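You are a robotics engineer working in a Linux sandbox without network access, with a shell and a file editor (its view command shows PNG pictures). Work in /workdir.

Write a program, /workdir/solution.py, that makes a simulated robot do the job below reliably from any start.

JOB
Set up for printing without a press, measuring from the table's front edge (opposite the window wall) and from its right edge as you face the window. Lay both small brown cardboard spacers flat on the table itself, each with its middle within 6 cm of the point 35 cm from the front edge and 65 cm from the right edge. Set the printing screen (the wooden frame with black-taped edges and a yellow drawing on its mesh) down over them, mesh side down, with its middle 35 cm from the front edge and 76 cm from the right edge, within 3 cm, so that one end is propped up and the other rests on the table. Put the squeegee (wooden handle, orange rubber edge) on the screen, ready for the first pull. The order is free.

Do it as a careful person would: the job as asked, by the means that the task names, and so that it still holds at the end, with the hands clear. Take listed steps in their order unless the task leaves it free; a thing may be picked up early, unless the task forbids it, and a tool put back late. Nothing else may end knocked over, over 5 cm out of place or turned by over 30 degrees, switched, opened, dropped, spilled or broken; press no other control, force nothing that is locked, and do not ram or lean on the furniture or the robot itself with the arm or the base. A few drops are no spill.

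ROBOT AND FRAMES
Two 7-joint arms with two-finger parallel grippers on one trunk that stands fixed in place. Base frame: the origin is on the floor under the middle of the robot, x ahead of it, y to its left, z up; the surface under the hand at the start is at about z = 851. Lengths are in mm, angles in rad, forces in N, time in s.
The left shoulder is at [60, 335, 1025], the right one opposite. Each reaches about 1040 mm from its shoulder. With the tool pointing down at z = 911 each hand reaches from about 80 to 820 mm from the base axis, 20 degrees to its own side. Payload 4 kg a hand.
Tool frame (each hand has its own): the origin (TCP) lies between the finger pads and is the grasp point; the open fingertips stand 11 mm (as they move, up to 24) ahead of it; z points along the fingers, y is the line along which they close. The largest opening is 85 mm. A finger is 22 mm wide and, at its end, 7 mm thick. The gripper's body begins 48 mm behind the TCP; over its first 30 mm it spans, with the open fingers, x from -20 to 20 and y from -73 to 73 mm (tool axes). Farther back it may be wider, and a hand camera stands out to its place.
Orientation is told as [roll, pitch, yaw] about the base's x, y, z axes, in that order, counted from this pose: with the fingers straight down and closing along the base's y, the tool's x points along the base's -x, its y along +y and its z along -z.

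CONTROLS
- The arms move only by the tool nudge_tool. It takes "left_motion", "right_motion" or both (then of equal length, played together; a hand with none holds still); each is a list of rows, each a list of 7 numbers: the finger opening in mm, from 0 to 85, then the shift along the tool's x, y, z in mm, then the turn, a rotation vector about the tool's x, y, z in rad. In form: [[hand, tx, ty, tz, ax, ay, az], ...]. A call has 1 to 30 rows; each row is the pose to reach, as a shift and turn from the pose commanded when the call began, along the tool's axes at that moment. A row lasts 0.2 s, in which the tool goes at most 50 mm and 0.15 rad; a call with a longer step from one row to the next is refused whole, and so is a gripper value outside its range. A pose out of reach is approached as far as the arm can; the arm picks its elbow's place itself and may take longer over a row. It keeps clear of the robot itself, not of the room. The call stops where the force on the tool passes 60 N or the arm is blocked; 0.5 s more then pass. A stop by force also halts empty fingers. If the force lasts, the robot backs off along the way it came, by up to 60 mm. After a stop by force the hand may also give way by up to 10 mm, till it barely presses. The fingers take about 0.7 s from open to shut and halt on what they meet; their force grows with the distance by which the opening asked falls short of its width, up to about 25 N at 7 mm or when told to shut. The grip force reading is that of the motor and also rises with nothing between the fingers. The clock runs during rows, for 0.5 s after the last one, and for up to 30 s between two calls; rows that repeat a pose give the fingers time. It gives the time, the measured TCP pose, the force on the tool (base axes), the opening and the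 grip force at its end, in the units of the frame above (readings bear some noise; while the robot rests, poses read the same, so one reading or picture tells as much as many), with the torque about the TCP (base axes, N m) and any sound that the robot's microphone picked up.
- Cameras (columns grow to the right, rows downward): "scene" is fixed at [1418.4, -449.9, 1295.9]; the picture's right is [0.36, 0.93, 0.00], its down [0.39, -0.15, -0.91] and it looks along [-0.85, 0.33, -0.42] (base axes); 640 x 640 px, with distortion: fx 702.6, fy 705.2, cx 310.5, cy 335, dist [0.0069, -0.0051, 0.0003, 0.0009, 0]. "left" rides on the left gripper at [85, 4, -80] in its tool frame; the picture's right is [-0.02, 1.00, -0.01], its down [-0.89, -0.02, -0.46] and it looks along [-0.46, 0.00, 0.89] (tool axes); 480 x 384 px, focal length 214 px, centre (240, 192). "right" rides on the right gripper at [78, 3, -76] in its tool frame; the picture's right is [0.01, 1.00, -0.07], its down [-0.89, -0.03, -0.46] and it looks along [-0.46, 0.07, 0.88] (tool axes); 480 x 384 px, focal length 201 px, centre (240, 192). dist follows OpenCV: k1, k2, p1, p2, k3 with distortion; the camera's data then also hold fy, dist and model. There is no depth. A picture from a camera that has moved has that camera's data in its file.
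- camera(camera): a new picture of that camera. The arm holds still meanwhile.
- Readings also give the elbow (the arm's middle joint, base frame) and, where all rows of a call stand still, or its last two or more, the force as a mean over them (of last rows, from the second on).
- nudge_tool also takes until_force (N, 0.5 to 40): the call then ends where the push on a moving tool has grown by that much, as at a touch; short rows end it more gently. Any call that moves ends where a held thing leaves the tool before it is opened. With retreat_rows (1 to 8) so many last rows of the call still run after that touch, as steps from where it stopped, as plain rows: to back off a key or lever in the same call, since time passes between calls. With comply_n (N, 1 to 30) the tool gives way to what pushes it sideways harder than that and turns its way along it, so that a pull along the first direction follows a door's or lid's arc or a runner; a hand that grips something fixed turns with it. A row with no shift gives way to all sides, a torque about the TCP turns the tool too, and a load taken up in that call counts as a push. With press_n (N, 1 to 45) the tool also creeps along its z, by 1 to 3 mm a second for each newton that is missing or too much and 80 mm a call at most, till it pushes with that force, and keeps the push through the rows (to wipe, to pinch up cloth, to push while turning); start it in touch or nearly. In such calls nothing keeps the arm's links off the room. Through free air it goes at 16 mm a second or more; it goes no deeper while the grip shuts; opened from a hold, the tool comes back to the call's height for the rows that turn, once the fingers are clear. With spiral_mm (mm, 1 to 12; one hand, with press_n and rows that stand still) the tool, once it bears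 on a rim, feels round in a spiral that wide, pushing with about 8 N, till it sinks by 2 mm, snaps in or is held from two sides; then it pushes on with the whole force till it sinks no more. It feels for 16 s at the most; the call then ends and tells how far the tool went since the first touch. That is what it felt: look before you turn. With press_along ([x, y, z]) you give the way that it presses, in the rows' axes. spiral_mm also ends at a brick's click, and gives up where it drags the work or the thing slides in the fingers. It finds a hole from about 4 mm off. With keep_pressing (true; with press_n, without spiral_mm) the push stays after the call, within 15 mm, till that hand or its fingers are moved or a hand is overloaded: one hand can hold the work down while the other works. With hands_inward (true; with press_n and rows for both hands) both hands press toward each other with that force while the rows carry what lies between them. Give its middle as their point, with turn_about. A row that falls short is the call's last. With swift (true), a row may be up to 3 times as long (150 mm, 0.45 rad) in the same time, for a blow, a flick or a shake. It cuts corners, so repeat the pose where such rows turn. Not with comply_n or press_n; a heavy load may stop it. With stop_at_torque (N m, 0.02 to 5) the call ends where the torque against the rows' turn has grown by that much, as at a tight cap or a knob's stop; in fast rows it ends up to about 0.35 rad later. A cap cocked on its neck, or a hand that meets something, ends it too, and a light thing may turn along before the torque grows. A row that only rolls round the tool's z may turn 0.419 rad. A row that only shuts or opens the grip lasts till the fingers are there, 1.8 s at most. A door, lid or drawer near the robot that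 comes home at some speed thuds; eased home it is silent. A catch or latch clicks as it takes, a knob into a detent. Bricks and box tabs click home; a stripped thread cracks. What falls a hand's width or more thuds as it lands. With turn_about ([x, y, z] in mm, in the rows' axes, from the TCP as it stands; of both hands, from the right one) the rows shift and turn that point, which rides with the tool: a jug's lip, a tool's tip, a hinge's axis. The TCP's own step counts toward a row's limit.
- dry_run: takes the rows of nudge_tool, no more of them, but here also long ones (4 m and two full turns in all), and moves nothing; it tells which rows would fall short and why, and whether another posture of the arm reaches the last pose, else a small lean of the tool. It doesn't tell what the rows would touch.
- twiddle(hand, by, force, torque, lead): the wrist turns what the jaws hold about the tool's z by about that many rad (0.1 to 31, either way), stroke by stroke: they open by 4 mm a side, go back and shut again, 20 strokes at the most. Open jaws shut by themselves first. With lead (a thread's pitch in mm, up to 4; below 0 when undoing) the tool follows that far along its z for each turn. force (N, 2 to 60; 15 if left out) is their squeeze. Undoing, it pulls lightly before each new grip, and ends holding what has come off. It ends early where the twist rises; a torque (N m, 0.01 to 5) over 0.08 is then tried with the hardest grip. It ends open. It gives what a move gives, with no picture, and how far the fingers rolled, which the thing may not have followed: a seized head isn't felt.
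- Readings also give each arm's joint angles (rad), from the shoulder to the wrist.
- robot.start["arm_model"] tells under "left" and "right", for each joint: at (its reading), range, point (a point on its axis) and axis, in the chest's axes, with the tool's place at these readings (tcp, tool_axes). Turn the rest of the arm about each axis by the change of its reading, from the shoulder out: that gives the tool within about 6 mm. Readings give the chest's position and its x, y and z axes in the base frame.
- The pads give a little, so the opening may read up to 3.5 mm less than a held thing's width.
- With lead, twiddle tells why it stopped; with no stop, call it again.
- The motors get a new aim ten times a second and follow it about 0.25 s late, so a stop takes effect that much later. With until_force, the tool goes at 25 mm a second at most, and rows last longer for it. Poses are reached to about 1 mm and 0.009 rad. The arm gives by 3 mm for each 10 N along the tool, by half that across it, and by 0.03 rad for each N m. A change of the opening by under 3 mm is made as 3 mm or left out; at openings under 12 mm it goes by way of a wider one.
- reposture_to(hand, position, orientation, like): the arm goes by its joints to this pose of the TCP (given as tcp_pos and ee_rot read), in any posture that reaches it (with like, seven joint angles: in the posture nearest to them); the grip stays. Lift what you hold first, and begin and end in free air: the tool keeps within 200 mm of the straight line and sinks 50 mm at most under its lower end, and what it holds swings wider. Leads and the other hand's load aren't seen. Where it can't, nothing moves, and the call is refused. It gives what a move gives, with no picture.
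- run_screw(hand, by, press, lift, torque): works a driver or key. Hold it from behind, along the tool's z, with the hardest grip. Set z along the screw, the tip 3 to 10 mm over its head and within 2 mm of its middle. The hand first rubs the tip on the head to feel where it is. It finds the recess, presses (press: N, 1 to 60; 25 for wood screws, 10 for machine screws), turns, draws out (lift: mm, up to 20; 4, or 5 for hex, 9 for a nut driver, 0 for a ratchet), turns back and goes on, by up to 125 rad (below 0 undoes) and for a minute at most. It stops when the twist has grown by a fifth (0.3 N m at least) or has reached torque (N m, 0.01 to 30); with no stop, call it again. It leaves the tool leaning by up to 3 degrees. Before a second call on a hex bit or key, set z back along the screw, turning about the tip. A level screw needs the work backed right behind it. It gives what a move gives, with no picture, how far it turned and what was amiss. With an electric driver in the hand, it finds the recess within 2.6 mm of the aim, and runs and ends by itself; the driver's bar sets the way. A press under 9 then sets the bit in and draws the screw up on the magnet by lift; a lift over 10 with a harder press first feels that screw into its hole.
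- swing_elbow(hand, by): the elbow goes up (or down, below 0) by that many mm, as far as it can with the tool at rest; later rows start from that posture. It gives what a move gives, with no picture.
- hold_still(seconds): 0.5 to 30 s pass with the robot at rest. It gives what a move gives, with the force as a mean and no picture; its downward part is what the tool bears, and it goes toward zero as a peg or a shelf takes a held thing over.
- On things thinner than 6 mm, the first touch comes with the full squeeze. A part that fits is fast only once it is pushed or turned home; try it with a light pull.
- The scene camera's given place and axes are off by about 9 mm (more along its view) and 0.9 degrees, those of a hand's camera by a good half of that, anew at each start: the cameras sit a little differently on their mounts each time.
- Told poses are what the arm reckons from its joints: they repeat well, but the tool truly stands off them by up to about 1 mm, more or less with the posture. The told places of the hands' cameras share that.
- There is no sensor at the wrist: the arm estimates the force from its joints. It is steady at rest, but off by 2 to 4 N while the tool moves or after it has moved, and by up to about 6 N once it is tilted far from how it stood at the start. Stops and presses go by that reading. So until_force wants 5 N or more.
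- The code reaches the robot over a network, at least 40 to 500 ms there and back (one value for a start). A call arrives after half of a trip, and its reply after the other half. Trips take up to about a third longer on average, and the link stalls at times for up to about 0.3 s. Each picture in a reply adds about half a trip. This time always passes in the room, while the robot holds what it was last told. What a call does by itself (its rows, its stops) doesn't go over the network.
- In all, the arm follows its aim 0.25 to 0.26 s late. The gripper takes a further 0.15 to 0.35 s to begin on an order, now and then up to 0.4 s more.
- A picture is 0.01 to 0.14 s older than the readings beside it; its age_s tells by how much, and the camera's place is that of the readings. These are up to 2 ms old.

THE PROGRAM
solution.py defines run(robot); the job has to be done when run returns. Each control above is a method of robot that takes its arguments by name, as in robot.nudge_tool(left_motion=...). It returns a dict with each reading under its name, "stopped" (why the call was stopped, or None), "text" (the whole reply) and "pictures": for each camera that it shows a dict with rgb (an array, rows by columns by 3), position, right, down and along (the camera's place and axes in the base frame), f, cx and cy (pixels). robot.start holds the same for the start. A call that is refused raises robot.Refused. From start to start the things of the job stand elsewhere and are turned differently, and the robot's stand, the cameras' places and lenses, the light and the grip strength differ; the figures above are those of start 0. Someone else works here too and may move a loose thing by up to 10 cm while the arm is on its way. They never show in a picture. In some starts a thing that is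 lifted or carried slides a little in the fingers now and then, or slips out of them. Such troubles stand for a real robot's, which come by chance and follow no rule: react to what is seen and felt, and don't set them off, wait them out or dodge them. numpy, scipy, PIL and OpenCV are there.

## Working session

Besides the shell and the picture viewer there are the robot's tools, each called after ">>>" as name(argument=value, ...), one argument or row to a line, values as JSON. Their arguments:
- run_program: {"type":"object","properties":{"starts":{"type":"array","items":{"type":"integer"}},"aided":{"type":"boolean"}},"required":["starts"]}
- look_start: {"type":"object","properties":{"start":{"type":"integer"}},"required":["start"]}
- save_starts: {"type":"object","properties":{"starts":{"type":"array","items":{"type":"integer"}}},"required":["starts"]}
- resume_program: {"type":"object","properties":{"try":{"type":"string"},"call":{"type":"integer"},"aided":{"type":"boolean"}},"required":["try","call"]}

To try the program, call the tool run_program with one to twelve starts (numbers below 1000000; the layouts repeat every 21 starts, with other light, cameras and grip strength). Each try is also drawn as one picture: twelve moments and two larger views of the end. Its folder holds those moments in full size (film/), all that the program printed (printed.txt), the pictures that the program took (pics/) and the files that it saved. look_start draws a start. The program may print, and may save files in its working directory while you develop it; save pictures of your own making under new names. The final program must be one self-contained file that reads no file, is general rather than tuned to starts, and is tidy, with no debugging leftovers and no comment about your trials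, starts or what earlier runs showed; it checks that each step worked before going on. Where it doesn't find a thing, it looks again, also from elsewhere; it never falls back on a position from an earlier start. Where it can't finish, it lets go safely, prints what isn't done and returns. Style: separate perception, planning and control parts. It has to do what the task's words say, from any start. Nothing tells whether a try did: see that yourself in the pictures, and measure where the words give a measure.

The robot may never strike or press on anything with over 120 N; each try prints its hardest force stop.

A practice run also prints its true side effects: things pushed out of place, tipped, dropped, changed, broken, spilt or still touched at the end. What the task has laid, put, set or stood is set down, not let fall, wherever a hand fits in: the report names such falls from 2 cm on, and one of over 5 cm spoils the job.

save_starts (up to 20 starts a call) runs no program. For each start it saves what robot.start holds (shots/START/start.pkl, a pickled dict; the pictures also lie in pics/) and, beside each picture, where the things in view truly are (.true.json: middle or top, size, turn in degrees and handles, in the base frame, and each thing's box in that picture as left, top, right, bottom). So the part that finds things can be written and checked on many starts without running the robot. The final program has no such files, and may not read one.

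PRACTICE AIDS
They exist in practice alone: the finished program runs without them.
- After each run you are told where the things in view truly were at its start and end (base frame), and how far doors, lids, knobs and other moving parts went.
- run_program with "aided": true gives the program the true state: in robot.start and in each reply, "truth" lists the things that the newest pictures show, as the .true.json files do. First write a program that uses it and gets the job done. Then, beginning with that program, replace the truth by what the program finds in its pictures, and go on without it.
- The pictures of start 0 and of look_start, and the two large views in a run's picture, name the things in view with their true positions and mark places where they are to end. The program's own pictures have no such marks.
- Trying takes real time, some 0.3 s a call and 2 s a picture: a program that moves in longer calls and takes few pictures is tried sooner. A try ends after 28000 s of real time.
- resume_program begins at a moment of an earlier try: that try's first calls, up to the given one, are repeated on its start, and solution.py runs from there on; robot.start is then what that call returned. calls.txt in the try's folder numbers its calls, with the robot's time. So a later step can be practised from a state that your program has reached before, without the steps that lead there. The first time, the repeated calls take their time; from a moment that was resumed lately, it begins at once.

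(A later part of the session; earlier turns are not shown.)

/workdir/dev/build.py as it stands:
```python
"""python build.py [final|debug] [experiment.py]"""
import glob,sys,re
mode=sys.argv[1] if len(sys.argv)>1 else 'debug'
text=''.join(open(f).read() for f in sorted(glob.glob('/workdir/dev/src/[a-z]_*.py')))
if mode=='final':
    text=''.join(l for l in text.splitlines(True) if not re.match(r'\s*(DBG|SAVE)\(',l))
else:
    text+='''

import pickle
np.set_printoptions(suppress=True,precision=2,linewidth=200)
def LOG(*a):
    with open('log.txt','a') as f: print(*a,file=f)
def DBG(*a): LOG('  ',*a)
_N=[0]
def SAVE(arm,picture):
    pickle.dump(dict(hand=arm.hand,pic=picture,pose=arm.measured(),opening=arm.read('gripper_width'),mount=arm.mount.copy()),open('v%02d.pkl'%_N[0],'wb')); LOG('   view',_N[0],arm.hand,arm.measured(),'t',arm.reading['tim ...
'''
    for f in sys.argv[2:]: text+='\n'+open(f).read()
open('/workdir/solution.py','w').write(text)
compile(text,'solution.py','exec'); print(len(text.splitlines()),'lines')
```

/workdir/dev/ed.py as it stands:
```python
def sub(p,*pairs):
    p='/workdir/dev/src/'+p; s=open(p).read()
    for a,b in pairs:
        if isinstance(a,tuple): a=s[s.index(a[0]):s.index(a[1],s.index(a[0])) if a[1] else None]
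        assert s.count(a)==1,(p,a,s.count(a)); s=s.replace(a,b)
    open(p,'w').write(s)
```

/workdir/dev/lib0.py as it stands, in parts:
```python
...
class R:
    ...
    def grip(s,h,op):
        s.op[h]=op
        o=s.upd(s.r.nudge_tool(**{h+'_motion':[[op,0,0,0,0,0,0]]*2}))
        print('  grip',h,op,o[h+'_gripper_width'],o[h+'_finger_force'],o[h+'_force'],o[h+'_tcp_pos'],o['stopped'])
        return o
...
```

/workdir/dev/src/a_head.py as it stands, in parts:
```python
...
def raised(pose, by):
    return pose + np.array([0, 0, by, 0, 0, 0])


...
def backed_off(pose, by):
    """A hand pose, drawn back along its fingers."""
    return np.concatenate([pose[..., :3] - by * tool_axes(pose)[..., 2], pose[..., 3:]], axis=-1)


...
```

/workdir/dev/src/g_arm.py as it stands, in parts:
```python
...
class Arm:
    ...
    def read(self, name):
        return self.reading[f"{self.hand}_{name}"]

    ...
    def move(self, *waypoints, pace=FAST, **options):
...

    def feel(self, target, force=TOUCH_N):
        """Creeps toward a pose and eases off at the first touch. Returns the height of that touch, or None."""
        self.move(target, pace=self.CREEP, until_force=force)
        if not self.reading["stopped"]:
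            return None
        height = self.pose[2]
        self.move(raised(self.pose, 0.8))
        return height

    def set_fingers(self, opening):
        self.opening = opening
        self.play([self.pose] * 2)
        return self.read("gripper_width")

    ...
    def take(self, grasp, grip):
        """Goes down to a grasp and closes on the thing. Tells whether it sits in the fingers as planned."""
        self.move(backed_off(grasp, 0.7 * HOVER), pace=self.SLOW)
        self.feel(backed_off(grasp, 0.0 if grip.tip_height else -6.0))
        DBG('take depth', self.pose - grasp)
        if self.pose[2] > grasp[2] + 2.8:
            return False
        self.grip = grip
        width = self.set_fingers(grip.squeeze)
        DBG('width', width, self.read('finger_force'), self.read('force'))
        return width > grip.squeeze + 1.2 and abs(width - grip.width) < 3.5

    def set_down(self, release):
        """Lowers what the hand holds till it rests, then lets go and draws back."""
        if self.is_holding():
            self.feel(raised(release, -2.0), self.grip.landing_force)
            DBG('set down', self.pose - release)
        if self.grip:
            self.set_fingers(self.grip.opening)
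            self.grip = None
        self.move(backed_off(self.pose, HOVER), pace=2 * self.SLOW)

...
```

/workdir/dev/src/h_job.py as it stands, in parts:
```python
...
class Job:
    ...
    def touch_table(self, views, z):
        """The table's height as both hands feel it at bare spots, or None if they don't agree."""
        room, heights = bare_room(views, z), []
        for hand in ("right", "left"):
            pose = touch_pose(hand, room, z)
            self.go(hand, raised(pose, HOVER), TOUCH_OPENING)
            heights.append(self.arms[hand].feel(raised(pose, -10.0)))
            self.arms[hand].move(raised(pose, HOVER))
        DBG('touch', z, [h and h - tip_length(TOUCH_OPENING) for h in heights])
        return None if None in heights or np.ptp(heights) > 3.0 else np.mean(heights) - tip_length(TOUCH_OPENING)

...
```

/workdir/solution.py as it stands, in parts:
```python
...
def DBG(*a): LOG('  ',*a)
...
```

View /workdir/dev/z1.png

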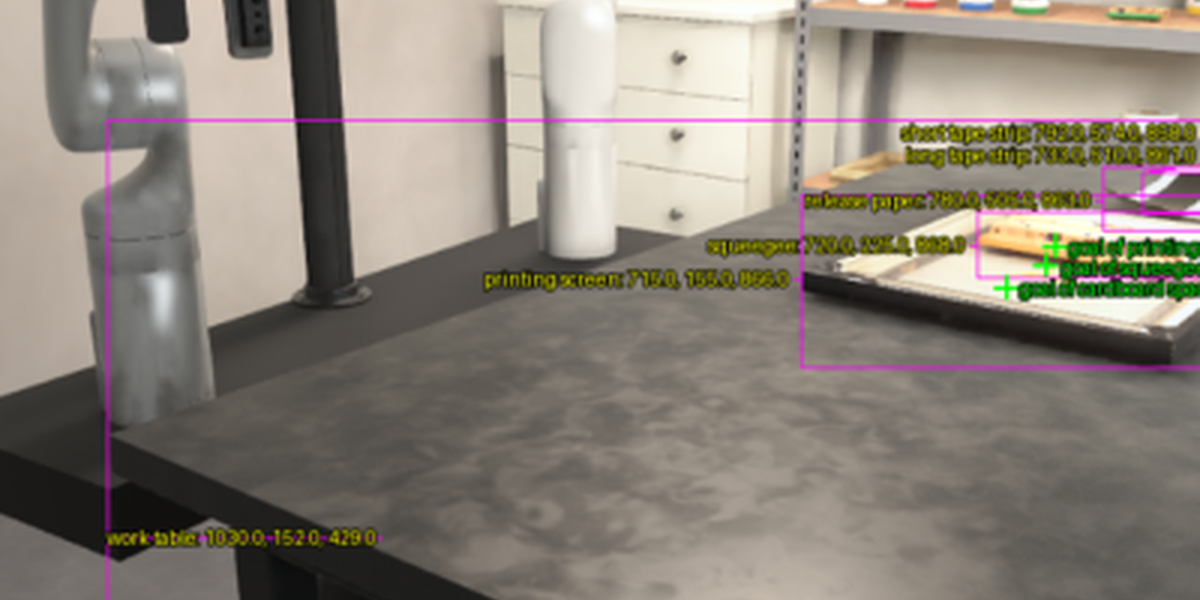

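View /workdir/dev/z2.png

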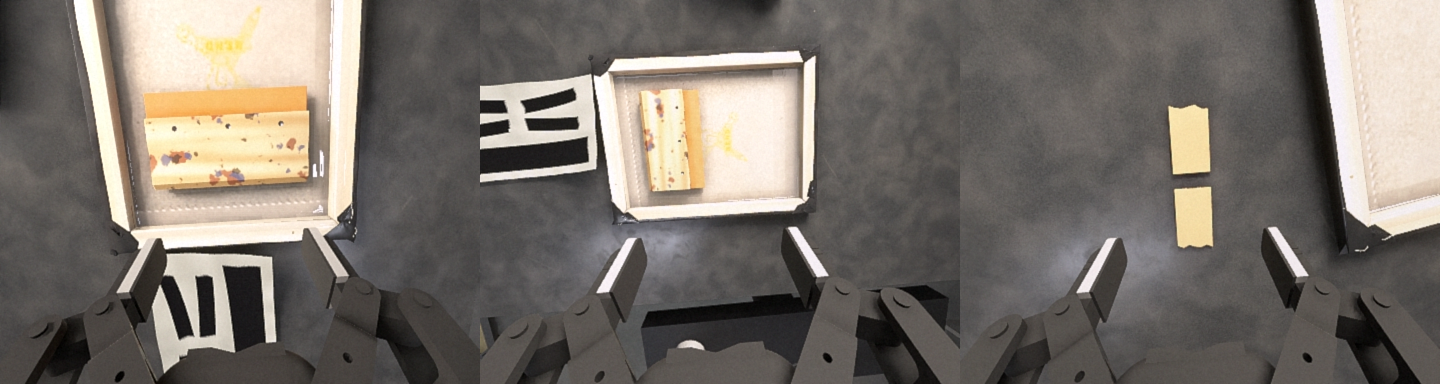

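```bash
cd /workdir/dev; cat ed.py; python - <<'E'
from ed import sub
sub('g_arm.py',
(('    def feel(self','    def set_fingers'),'''    def is_above(self, pose):
        return self.pose[2] > pose[2] + 2.8

    def feel(self, expected, beyond, force=TOUCH_N):
        """Creeps down to a pose and somewhat beyond, and eases off at a touch. Returns its height, or None.

        The force is only an estimate, so a touch that comes early has to be felt twice.
        """
        target = raised(expected, -beyond)
        self.move(target, pace=self.CREEP, until_force=force)
        if self.is_above(expected):
            DBG('NOTE early touch', self.pose - expected, self.reading['stopped'], self.read('force'))
            self.move(target, pace=self.CREEP, until_force=force)
        if not self.reading["stopped"]:
            return None
        height = self.pose[2]
        self.move(raised(self.pose, 0.8))
        return height

'''),
('self.feel(backed_off(grasp, 0.0 if grip.tip_height else -6.0))','self.feel(grasp, 0.0 if grip.tip_height else 6.0)'),
('if self.pose[2] > grasp[2] + 2.8:\n            return False','if self.is_above(grasp):\n            return False'),
('self.feel(raised(release, -2.0), self.grip.landing_force)','self.feel(release, 2.0, self.grip.landing_force)'))
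sub('h_job.py',('feel(raised(pose, -10.0))','feel(pose, 10.0)'))
E
sed -n 72,125p src/g_arm.py
```

```text
def sub(p,*pairs):
    p='/workdir/dev/src/'+p; s=open(p).read()
    for a,b in pairs:
        if isinstance(a,tuple): a=s[s.index(a[0]):s.index(a[1],s.index(a[0])) if a[1] else None]
        assert s.count(a)==1,(p,a,s.count(a)); s=s.replace(a,b)
    open(p,'w').write(s)
                DBG('reposture', self.hand, self.read("joint angles"))
                with contextlib.suppress(self.robot.Refused):
                    self.reading = self.robot.reposture_to(hand=self.hand, position=pose[:3].tolist(),
                                                           orientation=pose[3:].tolist(), like=posture.tolist())
                    self.pose = self.measured()
                DBG('   ->', self.read("joint angles"), self.pose)

    def is_above(self, pose):
        return self.pose[2] > pose[2] + 2.8

    def feel(self, expected, beyond, force=TOUCH_N):
        """Creeps down to a pose and somewhat beyond, and eases off at a touch. Returns its height, or None.

        The force is only an estimate, so a touch that comes early has to be felt twice.
        """
        target = raised(expected, -beyond)
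        self.move(target, pace=self.CREEP, until_force=force)
        if self.is_above(expected):
            DBG('NOTE early touch', self.pose - expected, self.reading['stopped'], self.read('force'))
            self.move(target, pace=self.CREEP, until_force=force)
        if not self.reading["stopped"]:
            return None
        height = self.pose[2]
        self.move(raised(self.pose, 0.8))
        return height

    def set_fingers(self, opening):
        self.opening = opening
        self.play([self.pose] * 2)
        return self.read("gripper_width")

    def is_holding(self):
        return self.grip is not None and self.set_fingers(self.grip.squeeze) > self.grip.squeeze + 1.2

    def take(self, grasp, grip):
        """Goes down to a grasp and closes on the thing. Tells whether it sits in the fingers as planned."""
        self.move(backed_off(grasp, 0.7 * HOVER), pace=self.SLOW)
        self.feel(grasp, 0.0 if grip.tip_height else 6.0)
        DBG('take depth', self.pose - grasp)
        if self.is_above(grasp):
            return False
        self.grip = grip
        width = self.set_fingers(grip.squeeze)
        DBG('width', width, self.read('finger_force'), self.read('force'))
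        return width > grip.squeeze + 1.2 and abs(width - grip.width) < 3.5

    def set_down(self, release):
        """Lowers what the hand holds till it rests, then lets go and draws back."""
        if self.is_holding():
            self.feel(release, 2.0, self.grip.landing_force)
            DBG('set down', self.pose - release)
        if self.grip:
            self.set_fingers(self.grip.opening)
            self.grip = None
```

```bash
cd /workdir/dev; python - <<'E'
from ed import sub
sub('g_arm.py',
('target = raised(expected, -beyond)','target = expected + (expected - self.pose) * beyond / max(self.pose[2] - expected[2], 5.0)'))
E
python build.py debug
```

```text
1273 lines
```

>>> run_program(
  starts=[0,5,6,7,8,9,10,13,14,15,19,20],
)

```text
start 0: the program ran to its end; ended at 325 s after 143 calls; force stops 0; side effects: none; picture: runs/014_start0/film.png
truly, at the start (base frame, mm): cardboard spacer middle [455.0, -21.0, 853.0], turned 136.0 degrees; work table middle [1026.0, 175.0, 426.0], turned -97.0 degrees; cardboard spacer middle [470.0, 52.0, 853.0], turned 96.0 degrees; printing screen middle [735.0, -239.0, 860.0], turned -84.0 degrees; squeegee middle [401.0, -244.0, 862.0], turned 84.0 degrees
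truly, at the end (base frame, mm): work table middle [1026.0, 175.0, 426.0], turned -97.0 degrees; printing screen middle [713.0, 189.0, 863.0], turned -96.0 degrees; squeegee middle [721.0, 260.0, 866.0], turned -6.0 degrees; long tape strip middle [740.0, 542.0, 859.0], its own corners [[727.0, 683.0, 862.0], [708.0, 409.0, 885.0], [755.0, 403.0, 875.0], [775.0, 678.0, 865.0]], 100% lying open; release paper middle [787.0, 537.0, 860.0], its own corners [[714.0, 697.0, 865.0], [694.0, 395.0, 894.0], [860.0, 377.0, 866.0], [881.0, 678.0, 888.0]], 100% lying open
Done: the screen is propped on both spacers, with the squeegee on it.

start 5: the program ran to its end; ended at 338 s after 138 calls; force stops 0; side effects: none; picture: runs/014_start5/film.png
truly, at the start (base frame, mm): cardboard spacer middle [399.0, 51.0, 855.0], turned 145.0 degrees; work table middle [931.0, 222.0, 428.0], turned -90.0 degrees; cardboard spacer middle [379.0, 198.0, 855.0], turned -97.0 degrees; printing screen middle [797.0, -269.0, 862.0], turned -77.0 degrees; squeegee middle [369.0, -279.0, 864.0], turned -123.0 degrees
truly, at the end (base frame, mm): work table middle [931.0, 222.0, 428.0], turned -90.0 degrees; printing screen middle [617.0, 197.0, 865.0], turned -90.0 degrees; squeegee middle [617.0, 267.0, 868.0], turned 0.0 degrees; long tape strip middle [604.0, 554.0, 861.0], its own corners [[575.0, 692.0, 864.0], [588.0, 417.0, 887.0], [635.0, 417.0, 878.0], [623.0, 693.0, 867.0]], 100% lying open; release paper middle [651.0, 553.0, 862.0], its own corners [[560.0, 704.0, 867.0], [575.0, 402.0, 896.0], [742.0, 403.0, 865.0], [728.0, 705.0, 890.0]], 100% lying open; short tape strip middle [658.0, 623.0, 858.0], its own corners [[639.0, 675.0, 865.0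], [653.0, 567.0, 855.0], [676.0, 570.0, 855.0], [663.0, 678.0, 868.0]], 100% lying open; short tape strip middle [662.0, 489.0, 858.0], its own corners [[653.0, 544.0, 855.0], [648.0, 436.0, 869.0], [672.0, 434.0, 866.0], [677.0, 543.0, 855.0]], 100% lying open; short tape strip middle [700.0, 623.0, 860.0], its own corners [[689.0, 676.0, 871.0], [686.0, 569.0, 855.0], [710.0, 568.0, 854.0], [713.0, 675.0, 875.0]], 100% lying open; short tape strip middle [704.0, 489.0, 856.0], its own corners [[683.0, 541.0, 855.0], [701.0, 433.0, 864.0], [725.0, 437.0, 860.0], [707.0, 545.0, 855.0]], 100% lying open
truly, parts that move: pressure roller turns from 0 (shut) to 360 (open) degrees: 0 at the start, 0 to 0 on the way, 0 at the end
Done: the screen is propped on both spacers, with the squeegee on it.

start 6: the program ran to its end; ended at 304 s after 121 calls; force stops 0; side effects: none; picture: runs/014_start6/film.png
truly, at the start (base frame, mm): cardboard spacer middle [410.0, 47.0, 854.0], turned 87.0 degrees; work table middle [910.0, 316.0, 427.0], turned -88.0 degrees; cardboard spacer middle [405.0, 132.0, 854.0], turned 104.0 degrees; printing screen middle [688.0, -150.0, 861.0], turned -75.0 degrees; squeegee middle [365.0, -176.0, 863.0], turned -128.0 degrees; short tape strip middle [631.0, 571.0, 856.0], its own corners [[619.0, 626.0, 853.0], [619.0, 518.0, 868.0], [643.0, 517.0, 864.0], [643.0, 626.0, 854.0]], 100% lying open; short tape strip middle [673.0, 573.0, 854.0], its own corners [[650.0, 624.0, 853.0], [672.0, 518.0, 862.0], [696.0, 522.0, 859.0], [674.0, 629.0, 853.0]], 100% lying open; long tape strip middle [570.0, 634.0, 859.0], its own corners [[535.0, 770.0, 862.0], [559.0, 497.0, 885.0], [606.0, 499.0, 876.0], [583.0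, 774.0, 866.0]], 100% lying open
truly, at the end (base frame, mm): work table middle [910.0, 316.0, 427.0], turned -88.0 degrees; printing screen middle [597.0, 277.0, 864.0], turned -87.0 degrees; squeegee middle [594.0, 348.0, 866.0], turned 3.0 degrees; long tape strip middle [570.0, 634.0, 859.0], its own corners [[535.0, 770.0, 862.0], [559.0, 497.0, 885.0], [606.0, 499.0, 876.0], [583.0, 774.0, 866.0]], 100% lying open; release paper middle [617.0, 636.0, 861.0], its own corners [[520.0, 782.0, 865.0], [548.0, 481.0, 895.0], [714.0, 489.0, 864.0], [688.0, 790.0, 889.0]], 100% lying open; short tape strip middle [631.0, 571.0, 856.0], its own corners [[619.0, 626.0, 853.0], [619.0, 518.0, 868.0], [643.0, 517.0, 864.0], [643.0, 626.0, 854.0]], 100% lying open; short tape strip middle [673.0, 573.0, 854.0], its own corners [[650.0, 624.0, 853.0], [672.0, 518.0, 862.0], [696.0, 522.0, 859.0], [674.0, 629.0, 853.0]], 100% lying open; short tape strip middle [621.0, 705.0, 856.0], its own corners [[600.0, 757.0, 863.0], [618.0, 649.0, 853.0], [642.0, 653.0, 853.0], [624.0, 760.0, 866.0]], 100% lying open; short tape strip middle [663.0, 707.0, 858.0], its own corners [[650.0, 760.0, 869.0], [651.0, 652.0, 853.0], [675.0, 652.0, 853.0], [674.0, 759.0, 873.0]], 100% lying open
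Done: the screen is propped on both spacers, with the squeegee on it.

start 7: the program ran to its end; ended at 364 s after 139 calls; force stops 0; side effects: none; picture: runs/014_start7/film.png
truly, at the start (base frame, mm): cardboard spacer middle [420.0, 65.0, 859.0], turned 120.0 degrees; work table middle [894.0, 406.0, 432.0], turned -84.0 degrees; cardboard spacer middle [399.0, 301.0, 859.0], turned -43.0 degrees; printing screen middle [784.0, -86.0, 866.0], turned -71.0 degrees; squeegee middle [487.0, -191.0, 868.0], turned -31.0 degrees
truly, at the end (base frame, mm): work table middle [894.0, 406.0, 432.0], turned -84.0 degrees; printing screen middle [584.0, 346.0, 869.0], turned -83.0 degrees; squeegee middle [575.0, 415.0, 872.0], turned 6.0 degrees; long tape strip middle [532.0, 699.0, 865.0], its own corners [[487.0, 832.0, 867.0], [531.0, 561.0, 890.0], [577.0, 566.0, 881.0], [535.0, 839.0, 871.0]], 100% lying open; short tape strip middle [597.0, 640.0, 862.0], its own corners [[581.0, 694.0, 859.0], [589.0, 586.0, 873.0], [613.0, 587.0, 870.0], [605.0, 696.0, 859.0]], 100% lying open; release paper middle [579.0, 704.0, 866.0], its own corners [[472.0, 843.0, 870.0], [520.0, 545.0, 900.0], [686.0, 564.0, 869.0], [638.0, 863.0, 894.0]], 100% lying open; short tape strip middle [638.0, 645.0, 860.0], its own corners [[612.0, 695.0, 859.0], [642.0, 590.0, 868.0], [665.0, 596.0, 864.0], [635.0, 701.0, 859.0]], 100% lying open; short tape strip middle [577.0, 773.0, 861.0], its own corners [[553.0, 823.0, 868.0], [579.0, 717.0, 859.0], [602.0, 723.0, 858.0], [576.0, 828.0, 872.0]], 100% lying open; short tape strip middle [619.0, 778.0, 863.0], its own corners [[603.0, 830.0, 875.0], [611.0, 723.0, 858.0], [635.0, 725.0, 858.0],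 [626.0, 831.0, 879.0]], 100% lying open
truly, parts that move: pressure roller turns from 0 (shut) to 360 (open) degrees: 0 at the start, 0 to 0 on the way, 0 at the end
Done: the screen is propped on both spacers, with the squeegee on it.

start 8: the program ran to its end; ended at 374 s after 160 calls; force stops 0; side effects: none; picture: runs/014_start8/film.png
truly, at the start (base frame, mm): cardboard spacer middle [444.0, 34.0, 854.0], turned -1.0 degrees; work table middle [960.0, 258.0, 427.0], turned -88.0 degrees; cardboard spacer middle [462.0, 209.0, 854.0], turned 155.0 degrees; printing screen middle [836.0, -216.0, 861.0], turned -76.0 degrees; squeegee middle [370.0, -137.0, 863.0], turned -84.0 degrees; short tape strip middle [684.0, 516.0, 857.0], its own corners [[673.0, 571.0, 854.0], [671.0, 463.0, 868.0], [695.0, 462.0, 865.0], [697.0, 570.0, 854.0]], 100% lying open; long tape strip middle [624.0, 579.0, 860.0], its own corners [[590.0, 716.0, 863.0], [611.0, 442.0, 885.0], [658.0, 444.0, 876.0], [638.0, 719.0, 866.0]], 100% lying open; short tape strip middle [725.0, 517.0, 855.0], its own corners [[703.0, 569.0, 854.0], [724.0, 462.0, 863.0], [748.0, 466.0, 859.0], [727.0, 573.0, 854.0]], 100% lying open; release paper middle [671.0, 580.0, 861.0], its own corners [[575.0, 728.0, 865.0], [599.0, 427.0, 895.0], [766.0, 432.0, 864.0], [743.0, 734.0, 889.0]], 100% lying open
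truly, at the end (base frame, mm): work table middle [960.0, 258.0, 427.0], turned -88.0 degrees; printing screen middle [646.0, 222.0, 864.0], turned -88.0 degrees; squeegee middle [643.0, 294.0, 867.0], turned 2.0 degrees; long tape strip middle [624.0, 579.0, 860.0], its own corners [[590.0, 716.0, 863.0], [611.0, 442.0, 885.0], [658.0, 444.0, 876.0], [638.0, 719.0, 866.0]], 100% lying open; release paper middle [671.0, 580.0, 861.0], its own corners [[575.0, 728.0, 865.0], [599.0, 427.0, 895.0], [766.0, 432.0, 864.0], [743.0, 734.0, 889.0]], 100% lying open; short tape strip middle [684.0, 516.0, 857.0], its own corners [[673.0, 571.0, 854.0], [671.0, 463.0, 868.0], [695.0, 462.0, 865.0], [697.0, 570.0, 854.0]], 100% lying open; short tape strip middle [675.0, 650.0, 856.0], its own corners [[655.0, 702.0, 863.0], [672.0, 594.0, 854.0], [695.0, 598.0, 854.0], [678.0, 705.0, 867.0]], 100% lying open; short tape strip middle [725.0, 517.0, 855.0], its own corners [[703.0, 569.0, 854.0], [724.0, 462.0, 863.0], [748.0, 466.0, 859.0], [727.0, 573.0, 854.0]], 100% lying open; short tape strip middle [717.0, 651.0, 859.0], its own corners [[705.0, 705.0, 870.0], [705.0, 597.0, 853.0], [729.0, 597.0, 853.0], [729.0, 704.0, 874.0]], 100% lying open
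truly, parts that move: pressure roller turns from 0 (shut) to 360 (open) degrees: 0 at the start, 0 to 0 on the way, 0 at the end; tape brake knob turns from 0 (shut) to 180 (open) degrees: 0 at the start, 0 to 0 on the way, 0 at the end; tape reel turns from 0 (shut) to 360 (open) degrees: 0 at the start, 0 to 0 on the way, 0 at the end
Done: the screen is propped on both spacers, with the squeegee on it.

start 9: the program ran to its end; ended at 361 s after 137 calls; force stops 0; side effects: none; picture: runs/014_start9/film.png
truly, at the start (base frame, mm): cardboard spacer middle [482.0, 56.0, 853.0], turned 8.0 degrees; work table middle [931.0, 315.0, 426.0], turned -84.0 degrees; cardboard spacer middle [478.0, 169.0, 853.0], turned -118.0 degrees; printing screen middle [785.0, -154.0, 860.0], turned -71.0 degrees; squeegee middle [474.0, -395.0, 862.0], turned -26.0 degrees; short tape strip middle [636.0, 552.0, 855.0], its own corners [[621.0, 606.0, 852.0], [628.0, 498.0, 867.0], [652.0, 499.0, 863.0], [645.0, 607.0, 853.0]], 100% lying open; long tape strip middle [572.0, 611.0, 858.0], its own corners [[529.0, 745.0, 861.0], [569.0, 473.0, 884.0], [616.0, 478.0, 875.0], [576.0, 751.0, 865.0]], 100% lying open; short tape strip middle [678.0, 556.0, 853.0], its own corners [[652.0, 606.0, 852.0], [681.0, 501.0, 861.0], [704.0, 507.0, 858.0], [675.0, 612.0, 852.0]], 100% lying open; release paper middle [619.0, 615.0, 860.0], its own corners [[513.0, 756.0, 864.0], [559.0, 457.0, 894.0], [725.0, 475.0, 863.0], [680.0, 774.0, 888.0]], 100% lying open
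truly, at the end (base frame, mm): work table middle [931.0, 315.0, 426.0], turned -84.0 degrees; printing screen middle [622.0, 258.0, 863.0], turned -84.0 degrees; squeegee middle [614.0, 329.0, 865.0], turned 6.0 degrees; long tape strip middle [572.0, 611.0, 858.0], its own corners [[529.0, 745.0, 861.0], [570.0, 474.0, 885.0], [616.0, 478.0, 876.0], [576.0, 751.0, 865.0]], 100% lying open; release paper middle [619.0, 615.0, 860.0], its own corners [[513.0, 756.0, 864.0], [559.0, 457.0, 895.0], [725.0, 475.0, 866.0], [680.0, 774.0, 888.0]], 100% lying open; short tape strip middle [636.0, 552.0, 856.0], its own corners [[621.0, 606.0, 852.0], [628.0, 498.0, 868.0], [652.0, 499.0, 864.0], [645.0, 607.0, 853.0]], 100% lying open; short tape strip middle [678.0, 556.0, 853.0], its own corners [[652.0, 606.0, 852.0], [681.0, 501.0, 863.0], [704.0, 507.0, 859.0], [675.0, 612.0, 852.0]], 100% lying open
Done: the screen is propped on both spacers, with the squeegee on it.

start 10: the program ran to its end; ended at 308 s after 123 calls; force stops 0; side effects: none; picture: runs/014_start10/film.png
truly, at the start (base frame, mm): cardboard spacer middle [469.0, 37.0, 851.0], turned 54.0 degrees; work table middle [951.0, 187.0, 424.0], turned -92.0 degrees; cardboard spacer middle [457.0, 220.0, 851.0], turned -85.0 degrees; printing screen middle [728.0, -258.0, 858.0], turned -79.0 degrees; squeegee middle [408.0, -481.0, 860.0], turned 117.0 degrees
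truly, at the end (base frame, mm): work table middle [951.0, 187.0, 424.0], turned -92.0 degrees; printing screen middle [638.0, 173.0, 861.0], turned -92.0 degrees; squeegee middle [640.0, 244.0, 864.0], turned -2.0 degrees; long tape strip middle [636.0, 529.0, 857.0], its own corners [[611.0, 668.0, 860.0], [614.0, 393.0, 883.0], [661.0, 392.0, 874.0], [659.0, 667.0, 863.0]], 100% lying open; release paper middle [682.0, 527.0, 858.0], its own corners [[597.0, 681.0, 863.0], [602.0, 378.0, 892.0], [768.0, 374.0, 861.0], [764.0, 676.0, 886.0]], 100% lying open; short tape strip middle [691.0, 597.0, 854.0], its own corners [[674.0, 650.0, 861.0], [684.0, 541.0, 851.0], [708.0, 543.0, 851.0], [698.0, 651.0, 864.0]], 100% lying open; short tape strip middle [691.0, 462.0, 854.0], its own corners [[684.0, 518.0, 851.0], [676.0, 410.0, 865.0], [699.0, 407.0, 862.0], [708.0, 516.0, 851.0]], 100% lying open; short tape strip middle [733.0, 595.0, 856.0], its own corners [[724.0, 649.0, 867.0], [718.0, 541.0, 851.0], [742.0, 540.0, 850.0], [748.0, 647.0, 871.0]], 100% lying open; short tape strip middle [733.0, 461.0, 852.0], its own corners [[714.0, 514.0, 851.0], [729.0, 406.0, 860.0], [752.0, 408.0, 856.0], [738.0, 517.0, 851.0]], 100% lying open
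Done: the screen is propped on both spacers, with the squeegee on it.

start 13: the program ran to its end; ended at 411 s after 190 calls; force stops 0; side effects: none; picture: runs/014_start13/film.png
truly, at the start (base frame, mm): cardboard spacer middle [504.0, 30.0, 847.0], turned -104.0 degrees; work table middle [930.0, 350.0, 420.0], turned -86.0 degrees; cardboard spacer middle [450.0, 209.0, 847.0], turned -160.0 degrees; printing screen middle [823.0, -119.0, 854.0], turned -74.0 degrees; squeegee middle [474.0, -277.0, 856.0], turned -12.0 degrees; short tape strip middle [645.0, 599.0, 850.0], its own corners [[632.0, 654.0, 847.0], [634.0, 545.0, 861.0], [658.0, 545.0, 858.0], [656.0, 654.0, 847.0]], 100% lying open
truly, at the end (base frame, mm): work table middle [930.0, 350.0, 420.0], turned -86.0 degrees; printing screen middle [619.0, 307.0, 857.0], turned -86.0 degrees; squeegee middle [613.0, 378.0, 860.0], turned 3.0 degrees; long tape strip middle [583.0, 660.0, 853.0], its own corners [[545.0, 796.0, 856.0], [575.0, 523.0, 878.0], [622.0, 526.0, 869.0], [593.0, 800.0, 859.0]], 100% lying open; short tape strip middle [645.0, 599.0, 850.0], its own corners [[632.0, 654.0, 847.0], [634.0, 545.0, 861.0], [658.0, 545.0, 858.0], [656.0, 654.0, 847.0]], 100% lying open; release paper middle [630.0, 663.0, 854.0], its own corners [[530.0, 808.0, 858.0], [563.0, 507.0, 888.0], [730.0, 518.0, 858.0], [697.0, 819.0, 882.0]], 100% lying open; short tape strip middle [687.0, 602.0, 848.0], its own corners [[663.0, 653.0, 847.0], [687.0, 546.0, 856.0], [711.0, 551.0, 852.0], [686.0, 658.0, 847.0]], 100% lying open; short tape strip middle [632.0, 733.0, 849.0], its own corners [[610.0, 784.0, 856.0], [630.0, 677.0, 847.0], [654.0, 681.0, 847.0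], [633.0, 788.0, 860.0]], 100% lying open; short tape strip middle [674.0, 735.0, 851.0], its own corners [[660.0, 788.0, 863.0], [664.0, 681.0, 846.0], [688.0, 681.0, 846.0], [684.0, 788.0, 867.0]], 100% lying open
truly, parts that move: pressure roller turns from 0 (shut) to 360 (open) degrees: 0 at the start, 0 to 0 on the way, 0 at the end
Done: the screen is propped on both spacers, with the squeegee on it.

start 14: the program ran to its end; ended at 353 s after 134 calls; force stops 0; side effects: none; picture: runs/014_start14/film.png
truly, at the start (base frame, mm): cardboard spacer middle [445.0, 93.0, 849.0], turned 141.0 degrees; work table middle [963.0, 204.0, 422.0], turned -90.0 degrees; cardboard spacer middle [460.0, 227.0, 849.0], turned 135.0 degrees; printing screen middle [797.0, -272.0, 856.0], turned -77.0 degrees; squeegee middle [443.0, -329.0, 858.0], turned 132.0 degrees
truly, at the end (base frame, mm): work table middle [963.0, 204.0, 422.0], turned -90.0 degrees; printing screen middle [650.0, 180.0, 859.0], turned -90.0 degrees; squeegee middle [650.0, 251.0, 861.0], turned 0.0 degrees; long tape strip middle [637.0, 536.0, 854.0], its own corners [[608.0, 674.0, 857.0], [620.0, 400.0, 880.0], [667.0, 400.0, 871.0], [655.0, 675.0, 861.0]], 100% lying open; release paper middle [684.0, 536.0, 855.0], its own corners [[593.0, 687.0, 860.0], [607.0, 385.0, 890.0], [774.0, 385.0, 858.0], [761.0, 687.0, 884.0]], 100% lying open; short tape strip middle [695.0, 471.0, 851.0], its own corners [[685.0, 526.0, 848.0], [680.0, 418.0, 862.0], [704.0, 417.0, 859.0], [709.0, 525.0, 849.0]], 100% lying open; short tape strip middle [736.0, 471.0, 849.0], its own corners [[716.0, 523.0, 848.0], [734.0, 416.0, 857.0], [757.0, 419.0, 853.0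], [739.0, 527.0, 848.0]], 100% lying open
truly, parts that move: pressure roller turns from 0 (shut) to 360 (open) degrees: 0 at the start, 0 to 0 on the way, 0 at the end
Done: the screen is propped on both spacers, with the squeegee on it.

start 15: the program ran to its end; ended at 405 s after 165 calls; force stops 0; side effects: none; picture: runs/014_start15/film.png
truly, at the start (base frame, mm): cardboard spacer middle [441.0, 90.0, 848.0], turned -118.0 degrees; work table middle [978.0, 246.0, 421.0], turned -93.0 degrees; cardboard spacer middle [466.0, 261.0, 848.0], turned -77.0 degrees; printing screen middle [813.0, -237.0, 855.0], turned -80.0 degrees; squeegee middle [361.0, -144.0, 857.0], turned 130.0 degrees
truly, at the end (base frame, mm): work table middle [978.0, 246.0, 421.0], turned -93.0 degrees; printing screen middle [663.0, 238.0, 858.0], turned -93.0 degrees; squeegee middle [665.0, 309.0, 861.0], turned -3.0 degrees; long tape strip middle [670.0, 594.0, 854.0], its own corners [[648.0, 734.0, 856.0], [646.0, 459.0, 879.0], [693.0, 456.0, 870.0], [696.0, 732.0, 860.0]], 100% lying open; release paper middle [717.0, 592.0, 855.0], its own corners [[634.0, 747.0, 859.0], [633.0, 444.0, 889.0], [799.0, 436.0, 858.0], [802.0, 739.0, 883.0]], 100% lying open; short tape strip middle [724.0, 526.0, 851.0], its own corners [[718.0, 582.0, 847.0], [707.0, 474.0, 862.0], [731.0, 471.0, 859.0], [742.0, 579.0, 848.0]], 100% lying open; short tape strip middle [727.0, 661.0, 850.0], its own corners [[711.0, 714.0, 857.0], [719.0, 605.0, 848.0], [743.0, 607.0, 847.0], [735.0, 715.0, 861.0]], 100% lying open; short tape strip middle [766.0, 524.0, 849.0], its own corners [[748.0, 577.0, 848.0], [760.0, 469.0, 856.0], [784.0, 471.0, 853.0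], [772.0, 580.0, 848.0]], 100% lying open; short tape strip middle [769.0, 658.0, 852.0], its own corners [[761.0, 712.0, 864.0], [752.0, 605.0, 847.0], [776.0, 603.0, 847.0], [785.0, 709.0, 868.0]], 100% lying open
truly, parts that move: pressure roller turns from 0 (shut) to 360 (open) degrees: 0 at the start, 0 to 0 on the way, 0 at the end
Done: the screen is propped on both spacers, with the squeegee on it.

start 19: the program ran to its end; ended at 345 s after 122 calls; force stops 0; side effects: none; picture: runs/014_start19/film.png
truly, at the start (base frame, mm): cardboard spacer middle [436.0, -93.0, 852.0], turned 141.0 degrees; work table middle [985.0, 245.0, 425.0], turned -89.0 degrees; cardboard spacer middle [450.0, 64.0, 852.0], turned -153.0 degrees; printing screen middle [814.0, -253.0, 859.0], turned -76.0 degrees; squeegee middle [525.0, -379.0, 861.0], turned 62.0 degrees; short tape strip middle [711.0, 506.0, 855.0], its own corners [[701.0, 561.0, 851.0], [698.0, 453.0, 866.0], [722.0, 452.0, 863.0], [725.0, 561.0, 852.0]], 100% lying open; short tape strip middle [753.0, 507.0, 852.0], its own corners [[731.0, 559.0, 851.0], [752.0, 452.0, 860.0], [775.0, 455.0, 857.0], [755.0, 563.0, 852.0]], 100% lying open; long tape strip middle [652.0, 570.0, 857.0], its own corners [[620.0, 708.0, 860.0], [638.0, 433.0, 883.0], [685.0, 434.0, 874.0], [668.0, 710.0, 864.0]], 100% lying open
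truly, at the end (base frame, mm): work table middle [985.0, 245.0, 425.0], turned -89.0 degrees; printing screen middle [672.0, 213.0, 862.0], turned -89.0 degrees; squeegee middle [669.0, 283.0, 864.0], turned 1.0 degrees; long tape strip middle [652.0, 570.0, 858.0], its own corners [[620.0, 708.0, 860.0], [638.0, 435.0, 887.0], [685.0, 435.0, 878.0], [668.0, 710.0, 864.0]], 100% lying open; release paper middle [699.0, 571.0, 860.0], its own corners [[605.0, 720.0, 863.0], [626.0, 420.0, 898.0], [793.0, 423.0, 866.0], [773.0, 724.0, 887.0]], 100% lying open; short tape strip middle [711.0, 506.0, 856.0], its own corners [[701.0, 561.0, 851.0], [698.0, 454.0, 869.0], [722.0, 452.0, 866.0], [725.0, 561.0, 852.0]], 100% lying open; short tape strip middle [704.0, 641.0, 854.0], its own corners [[684.0, 693.0, 861.0], [700.0, 585.0, 852.0], [724.0, 588.0, 851.0], [708.0, 695.0, 864.0]], 100% lying open; short tape strip middle [753.0, 507.0, 853.0], its own corners [[731.0, 559.0, 851.0], [752.0, 452.0, 863.0], [775.0, 456.0, 859.0], [755.0, 563.0, 851.0]], 100% lying open; short tape strip middle [746.0, 641.0, 856.0], its own corners [[735.0, 695.0, 867.0], [733.0, 587.0, 851.0], [757.0, 586.0, 851.0], [758.0, 693.0, 871.0]], 100% lying open
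truly, parts that move: pressure roller turns from 0 (shut) to 360 (open) degrees: 0 at the start, 0 to 0 on the way, 0 at the end
Done: the screen is propped on both spacers, with the squeegee on it.

start 20: the program ran to its end; ended at 307 s after 126 calls; force stops 0; side effects: none; picture: runs/014_start20/film.png
truly, at the start (base frame, mm): cardboard spacer middle [463.0, -95.0, 844.0], turned -10.0 degrees; work table middle [964.0, 150.0, 417.0], turned -94.0 degrees; cardboard spacer middle [493.0, 113.0, 844.0], turned 175.0 degrees; printing screen middle [782.0, -308.0, 851.0], turned -81.0 degrees; squeegee middle [372.0, -316.0, 853.0], turned -58.0 degrees
truly, at the end (base frame, mm): work table middle [964.0, 150.0, 417.0], turned -94.0 degrees; printing screen middle [647.0, 148.0, 854.0], turned -94.0 degrees; squeegee middle [650.0, 218.0, 856.0], turned -4.0 degrees; long tape strip middle [663.0, 504.0, 849.0], its own corners [[643.0, 644.0, 852.0], [636.0, 369.0, 875.0], [683.0, 366.0, 866.0], [691.0, 642.0, 856.0]], 100% lying open; release paper middle [709.0, 501.0, 851.0], its own corners [[630.0, 658.0, 855.0], [623.0, 355.0, 885.0], [789.0, 344.0, 854.0], [797.0, 646.0, 879.0]], 100% lying open; short tape strip middle [721.0, 570.0, 846.0], its own corners [[706.0, 623.0, 853.0], [712.0, 514.0, 843.0], [736.0, 516.0, 843.0], [730.0, 624.0, 856.0]], 100% lying open; short tape strip middle [716.0, 435.0, 846.0], its own corners [[710.0, 491.0, 843.0], [698.0, 383.0, 858.0], [721.0, 380.0, 854.0], [734.0, 488.0, 844.0]], 100% lying open; short tape strip middle [763.0, 566.0, 848.0], its own corners [[756.0, 621.0, 859.0], [745.0, 513.0, 843.0], [769.0, 511.0, 843.0], [780.0, 617.0, 863.0]], 100% lying open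; short tape strip middle [757.0, 432.0, 844.0], its own corners [[741.0, 486.0, 843.0], [751.0, 377.0, 852.0], [774.0, 379.0, 849.0], [765.0, 488.0, 843.0]], 100% lying open
truly, parts that move: pressure roller turns from 0 (shut) to 360 (open) degrees: 0 at the start, 0 to 0 on the way, 0 at the end; tape brake knob turns from 0 (shut) to 180 (open) degrees: 0 at the start, 0 to 0 on the way, 0 at the end; tape reel turns from 0 (shut) to 360 (open) degrees: 0 at the start, 0 to 0 on the way, 0 at the end
Done: the screen is propped on both spacers, with the squeegee on it.
```

```bash
cd /workdir/dev; python rep.py 014 | cut -c1-230 | grep -v reposture
```

```text
== 014_start0 views 32 plans spL spL spL spL scR sqL sqL | Done: the screen is propped on both spacers, with the squeegee on it.
   moved    update spacer uv [187.89 617.91] by [66.03 31.65 -0.    0.   -0.    0.01] z 0.0 [ 0.   -0.    6.87] shown 1
      miss left [662.53 101.67 883.     0.     0.     3.03] [-57.13 -32.87   0.5   -0.    -0.     0.26] stopped in row 8 (left hand): the held thing left the tool; the comman [-0.8, 0.5, 0.7] [] 
   moved    update spacer uv [226.83 585.89] by [-33.93 -21.01   0.    -0.     0.     0.15] z 0.0 [-0.    0.   16.78] s
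      NOTE early touch [1.03 0.43 7.78 0.01 0.   0.01] stopped in row 11 (right hand): the force on the tool changed by as much as was asked; the commanded pose now lies on the row's line, as far along as the tool got [-0.8, -0.2,
      miss left [ 386.71 -242.73  913.54    0.07    0.      4.61] [ 0.99 -0.17  0.66  0.   -0.   -0.  ] stopped in row 7 (left hand): the held thing left the tool; the comman [-0.8, -1.1, 0.0] [] 
   moved    update squeegee uv [ 94.12 275.93] by [17.59 12.6  -4.    0.   -0.   -0.  ] z 0.0 [ 0.   -0.   -6.14] shown
== 014_start5 views 31 plans spL spL spL sqR scR sqL | Done: the screen is propped on both spacers, with the squeegee on it.
      miss left [577.83 106.59 886.05   0.     0.     3.14] [-117.43   54.51   -0.45   -0.     -0.01   -0.07] stopped in row 4 (left hand): the held thing left the tool; the comman [-2.1, 2.2, 0.0] [] 
   moved    update spacer uv [151.82 723.45] by [-41.74  18.98   0.     0.     0.    -0.03] z 0.0 [ 0.    0.   -5.39] s
   NOTHING in    view 24 right [424.2 -63.6 995.3   0.    0.3  -0. ] t 247.4
== 014_start6 views 28 plans spL spL sqR scR sqL | Done: the screen is propped on both spacers, with the squeegee on it.
== 014_start7 views 34 plans spL spL sqL scR sqL | Done: the screen is propped on both spacers, with the squeegee on it.
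   NOTHING in    view 14 left [ 348.    472.1  1148.4     0.      0.3     1.68] t 131.7
   NOTHING in    view 15 left [ 535.4   400.9  1148.3     0.      0.29    3.25] t 138.0
   NOTHING in    view 16 left [ 566.1   122.5  1149.1     0.      0.3     3.26] t 143.3
   NOTHING in    view 18 right [ 338.1  -265.9  1149.      0.      0.3    -3.03] t 167.1
      NOTE early touch [ 0.57 -0.29  7.93 -0.01  0.    0.  ] stopped in row 14 (left hand): the force on the tool changed by as much as was asked; the commanded pose now lies on the row's line, as far along as the tool got [0.4, 1
   early    set down [ 0.68 -0.12  8.93  0.    0.    0.  ]
== 014_start8 views 43 plans spL spL spL scR sqL sqL sqL sqL sqL sqL sqL sqL | Done: the screen is propped on both spacers, with the squeegee on it.
      miss left [609.9  132.21 883.85   0.     0.     3.17] [-115.4   -68.61   -0.25   -0.      0.      1.07] stopped in row 5 (left hand): the held thing left the tool; the comman [2.5, -1.7, -0.3] [] 
   moved    update spacer uv [171.98 573.98] by [-21.33 -11.46   0.     0.    -0.     3.34] z 0.0 [ 0.   -0.   74.18] s
   NOTHING in    view 25 left [ 387.   -134.5   917.3     0.07   -0.      1.67] t 253.5
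   NOTHING in    view 27 left [ 386.7  -135.1   916.8     0.07    0.      1.67] t 262.9
   NOTHING in    view 29 left [ 388.8  -154.6   916.8     0.07   -0.      1.67] t 272.2
   NOTHING in    view 31 left [ 384.8  -114.9   916.8     0.07    0.      1.67] t 281.5
   NOTHING in    view 33 left [ 386.6  -135.3   917.2     0.07    0.      1.67] t 290.9
   NOTHING in    view 35 left [ 384.7  -115.2   916.8     0.07   -0.      1.67] t 300.4
      miss left [662.25 308.85 914.06   0.07   0.     3.17] [-198.15 -342.95    0.94   -0.      0.     -1.11] stopped in row 6 (left hand): the held thing left the tool; the comman [0.5, -1.2, -0.1] [] 
   moved    update squeegee uv [ 99.9  434.76] by [-39.32 -40.04  -4.    -0.    -0.    -0.18] z 0.0 [  -0.     -0.   -1
   NOTHING in    view 40 left [640.2 371.3 997.    0.    0.3   1.6] t 357.8
== 014_start9 views 30 plans spL spL sqR sqR scR sqL | Done: the screen is propped on both spacers, with the squeegee on it.
      miss right [393.15 -26.69 889.47  -0.07   0.    -1.47] [  56.95 -225.61   -0.47    0.     -0.      0.65] stopped in row 6 (right hand): the held thing left the tool; the comma [0.8, 0.6, -2.0] [] 
   moved    update squeegee uv [128.18 163.  ] by [ 23.97 -84.64   0.     0.    -0.     0.2 ] z 0.0 [   0.     -0.   -1
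      NOTE early touch [ 0.16 -0.19  5.33 -0.01  0.    0.  ] stopped in row 15 (left hand): the force on the tool changed by as much as was asked; the commanded pose now lies on the row's line, as far along as the tool got [-0.2, 
   early    set down [ 1.13 -0.26  5.98 -0.    0.    0.  ]
== 014_start10 views 29 plans spL spL sqR sqR scR sqL | Done: the screen is propped on both spacers, with the squeegee on it.
   moved    update squeegee uv [142.52  80.04] by [ 0.94 -6.41 -0.    0.   -0.    0.  ] z -0.0 [ 0.   -0.   26.99] show
== 014_start13 views 43 plans spL spL spL sqR sqR scR scR scR sqL sqL sqL sqL | Done: the screen is propped on both spacers, with the squeegee on it.
      miss left [662.03 216.94 877.     0.     0.     3.2 ] [-58.83  -1.84   0.2   -0.    -0.    -0.35] stopped in row 9 (left hand): the held thing left the tool; the comman [-1.4, 0.5, -0.1] [] 
   moved    update spacer uv [278.95 653.85] by [-51.24  -1.25   0.    -0.     0.    -0.31] z 0.0 [ -0.     0.   -34.29
   NOTHING in    view 23 right [ 476.   -259.1   910.2     0.07    0.     -3.34] t 209.4
   moved    update squeegee uv [104.23  98.14] by [-60.22 -75.66   0.     0.    -0.    -0.  ] z 0.0 [   0.    -0.  -101
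      NOTE early touch [ 0.05  0.56  3.23 -0.01  0.    0.  ] stopped in row 8 (right hand): the force on the tool changed by as much as was asked; the commanded pose now lies on the row's line, as far along as the tool got [2.5, -
   early    set down [ 0.85  1.12  4.24 -0.01  0.    0.  ]
      miss right [ 687.07 -158.1   900.22   -0.     -0.35   -4.43] [-0.07 -0.4  -0.12 -0.    0.    0.  ] stopped in row 5 (right hand): the held thing left the tool; the comma [-0.6, -0.5, -1.0] [] 
   moved    update screen uv [525.53 304.98] by [-6.63 29.66 -2.8   0.   -0.    0.  ] z 0.0 [ 0.  -0.  16.6] shown 1.0
      miss right [ 686.2  -159.97  900.22    0.     -0.35   -4.42] [-0.1  -0.33  0.48 -0.    0.    0.  ] stopped in row 5 (right hand): the held thing left the tool; the comma [-0.1, -0.6, -0.6] [] 
   moved    update screen uv [524.52 305.38] by [-6.76 31.79 -2.8   0.   -0.    0.  ] z 0.0 [ 0.   -0.   16.96] shown 1
      NOTE early touch [ 0.52 -0.06  8.58 -0.02 -0.01  0.01] stopped in row 12 (right hand): the force on the tool changed by as much as was asked; the commanded pose now lies on the row's line, as far along as the tool got [-0.7,
      miss right [477.72 296.26 875.02   0.    -0.35  -4.65] [ 1.38  2.24 10.28 -0.02 -0.01  0.01]  [0.8, -3.7, 8.2] [] [0.997, 1.038, 0.333, 0.759, -0.578, 1.143, -2.18]
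   early    set down [ 1.42  2.24  8.28 -0.02 -0.01  0.01]
      miss right [479.36 284.23 922.84  -0.02  -0.36  -4.64] [  0.04  -0.43 -10.54   0.02   0.01  -0.  ]  [0.3, -1.9, 1.4] [] [0.981, 1.0, 0.337, 0.749, -0.564, 1.211, -2.189]
   NOTHING in    view 33 left [383.    29.6  909.3    0.07  -0.     1.64] t 334.8
   NOTHING in    view 35 left [383.4   29.4  910.1    0.07   0.     1.64] t 343.9
      miss left [632.66 394.28 907.35   0.07   0.     3.2 ] [-35.36 -59.88  -1.05   0.    -0.    -0.25] stopped in row 14 (left hand): the held thing left the tool; the comma [0.7, 0.4, -0.6] [] 
   moved    update squeegee uv [276.65 719.96] by [-32.75 -39.05  11.55  -0.09  -0.06  -0.16] z 15.6 [  -5.33   -3.6  -
   early    set down [ 0.5   0.38  3.08 -0.    0.   -0.  ]
== 014_start14 views 30 plans spL spL spL sqR scR sqL | Done: the screen is propped on both spacers, with the squeegee on it.
      miss left [687.5   90.11 878.35   0.     0.     3.14] [-112.5     1.49   -0.45   -0.      0.      0.42] stopped in row 6 (left hand): the held thing left the tool; the comman [-0.1, 0.2, -0.5] [] 
   moved    update spacer uv [206.9 652.2] by [-69.59   1.06   0.     0.     0.     0.26] z 0.0 [ 0.    0.   39.13] sho
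      miss left [687.5   90.11 878.35   0.     0.     3.14] [ 0.7   1.19 -0.05  0.01 -0.    0.  ] stopped in row 9 (left hand): the held thing left the tool; the comman [0.6, 1.3, -0.5] [] 
   early    set down [ 0.44  0.12  3.32  0.    0.   -0.  ]
== 014_start15 views 36 plans spL spL spL spL sqL sqL sqL scR sqL | Done: the screen is propped on both spacers, with the squeegee on it.
      miss left [697.09 144.8  877.75   0.     0.     3.09] [-98.19  50.1   -0.45  -0.    -0.     0.12] stopped in row 6 (left hand): the held thing left the tool; the comman [-2.8, -0.4, -1.5] [] 
   moved    update spacer uv [249.36 709.18] by [-38.02  16.6    0.     0.     0.     0.05] z 0.0 [0.   0.   7.01] show
      miss left [697.09 144.8  877.75   0.     0.     3.09] [ 0.11  0.1  -0.95  0.   -0.    0.01] stopped in row 7 (left hand): the held thing left the tool; the comman [-2.1, 0.4, -0.6] [] 
   moved    update spacer uv [342.32 669.81] by [-45.65  22.23   0.     0.     0.     0.07] z 0.0 [0.  0.  1.1] shown 1
   depth    take depth [-0.03  0.03 -4.55  0.    0.   -0.  ]
   NOTHING in    view 25 left [ 348.6  -156.5   910.5    -0.07   -0.      2.28] t 253.9
   moved    update squeegee uv [105.67 298.11] by [ 33.53 -46.64   0.    -0.    -0.     0.  ] z 0.0 [-0.   -0.   40.39]
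      miss left [364.88  -7.34 884.82  -0.07   0.     1.52] [  8.12 -95.06   4.08   0.01   0.01   0.37] stopped in row 5 (left hand): the held thing left the tool; the comman [1.9, -1.5, 1.6] [] 
   moved    update squeegee uv [105.34 365.18] by [ 10.93 -20.96   0.    -0.    -0.     0.12] z 0.0 [-0.   -0.   24.65]
      NOTE early touch [ 0.   -0.18  8.53  0.01  0.    0.  ] stopped in row 11 (right hand): the force on the tool changed by as much as was asked; the commanded pose now lies on the row's line, as far along as the tool got [-0.4,
== 014_start19 views 28 plans spL spL sqR scR sqL | Done: the screen is propped on both spacers, with the squeegee on it.
== 014_start20 views 30 plans spL spL spL spL sqR scR sqL | Done: the screen is propped on both spacers, with the squeegee on it.
   moved    update spacer uv [235.41 461.9 ] by [ 51.11 -26.91   0.    -0.    -0.     0.07] z 0.0 [-0.   -0.   84.23] s
   moved    update spacer uv [248.96 456.25] by [13.1  -6.62 -0.    0.    0.   -3.12] z 0.0 [  0.     0.   -94.54] show
      NOTE early touch [ 1.45  0.81 11.45 -0.01  0.   -0.  ] stopped in row 10 (right hand): the force on the tool changed by as much as was asked; the commanded pose now lies on the row's line, as far along as the tool got [0.6, 
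   early    set down [-0.11  0.21 10.31 -0.    0.01  0.  ]
```

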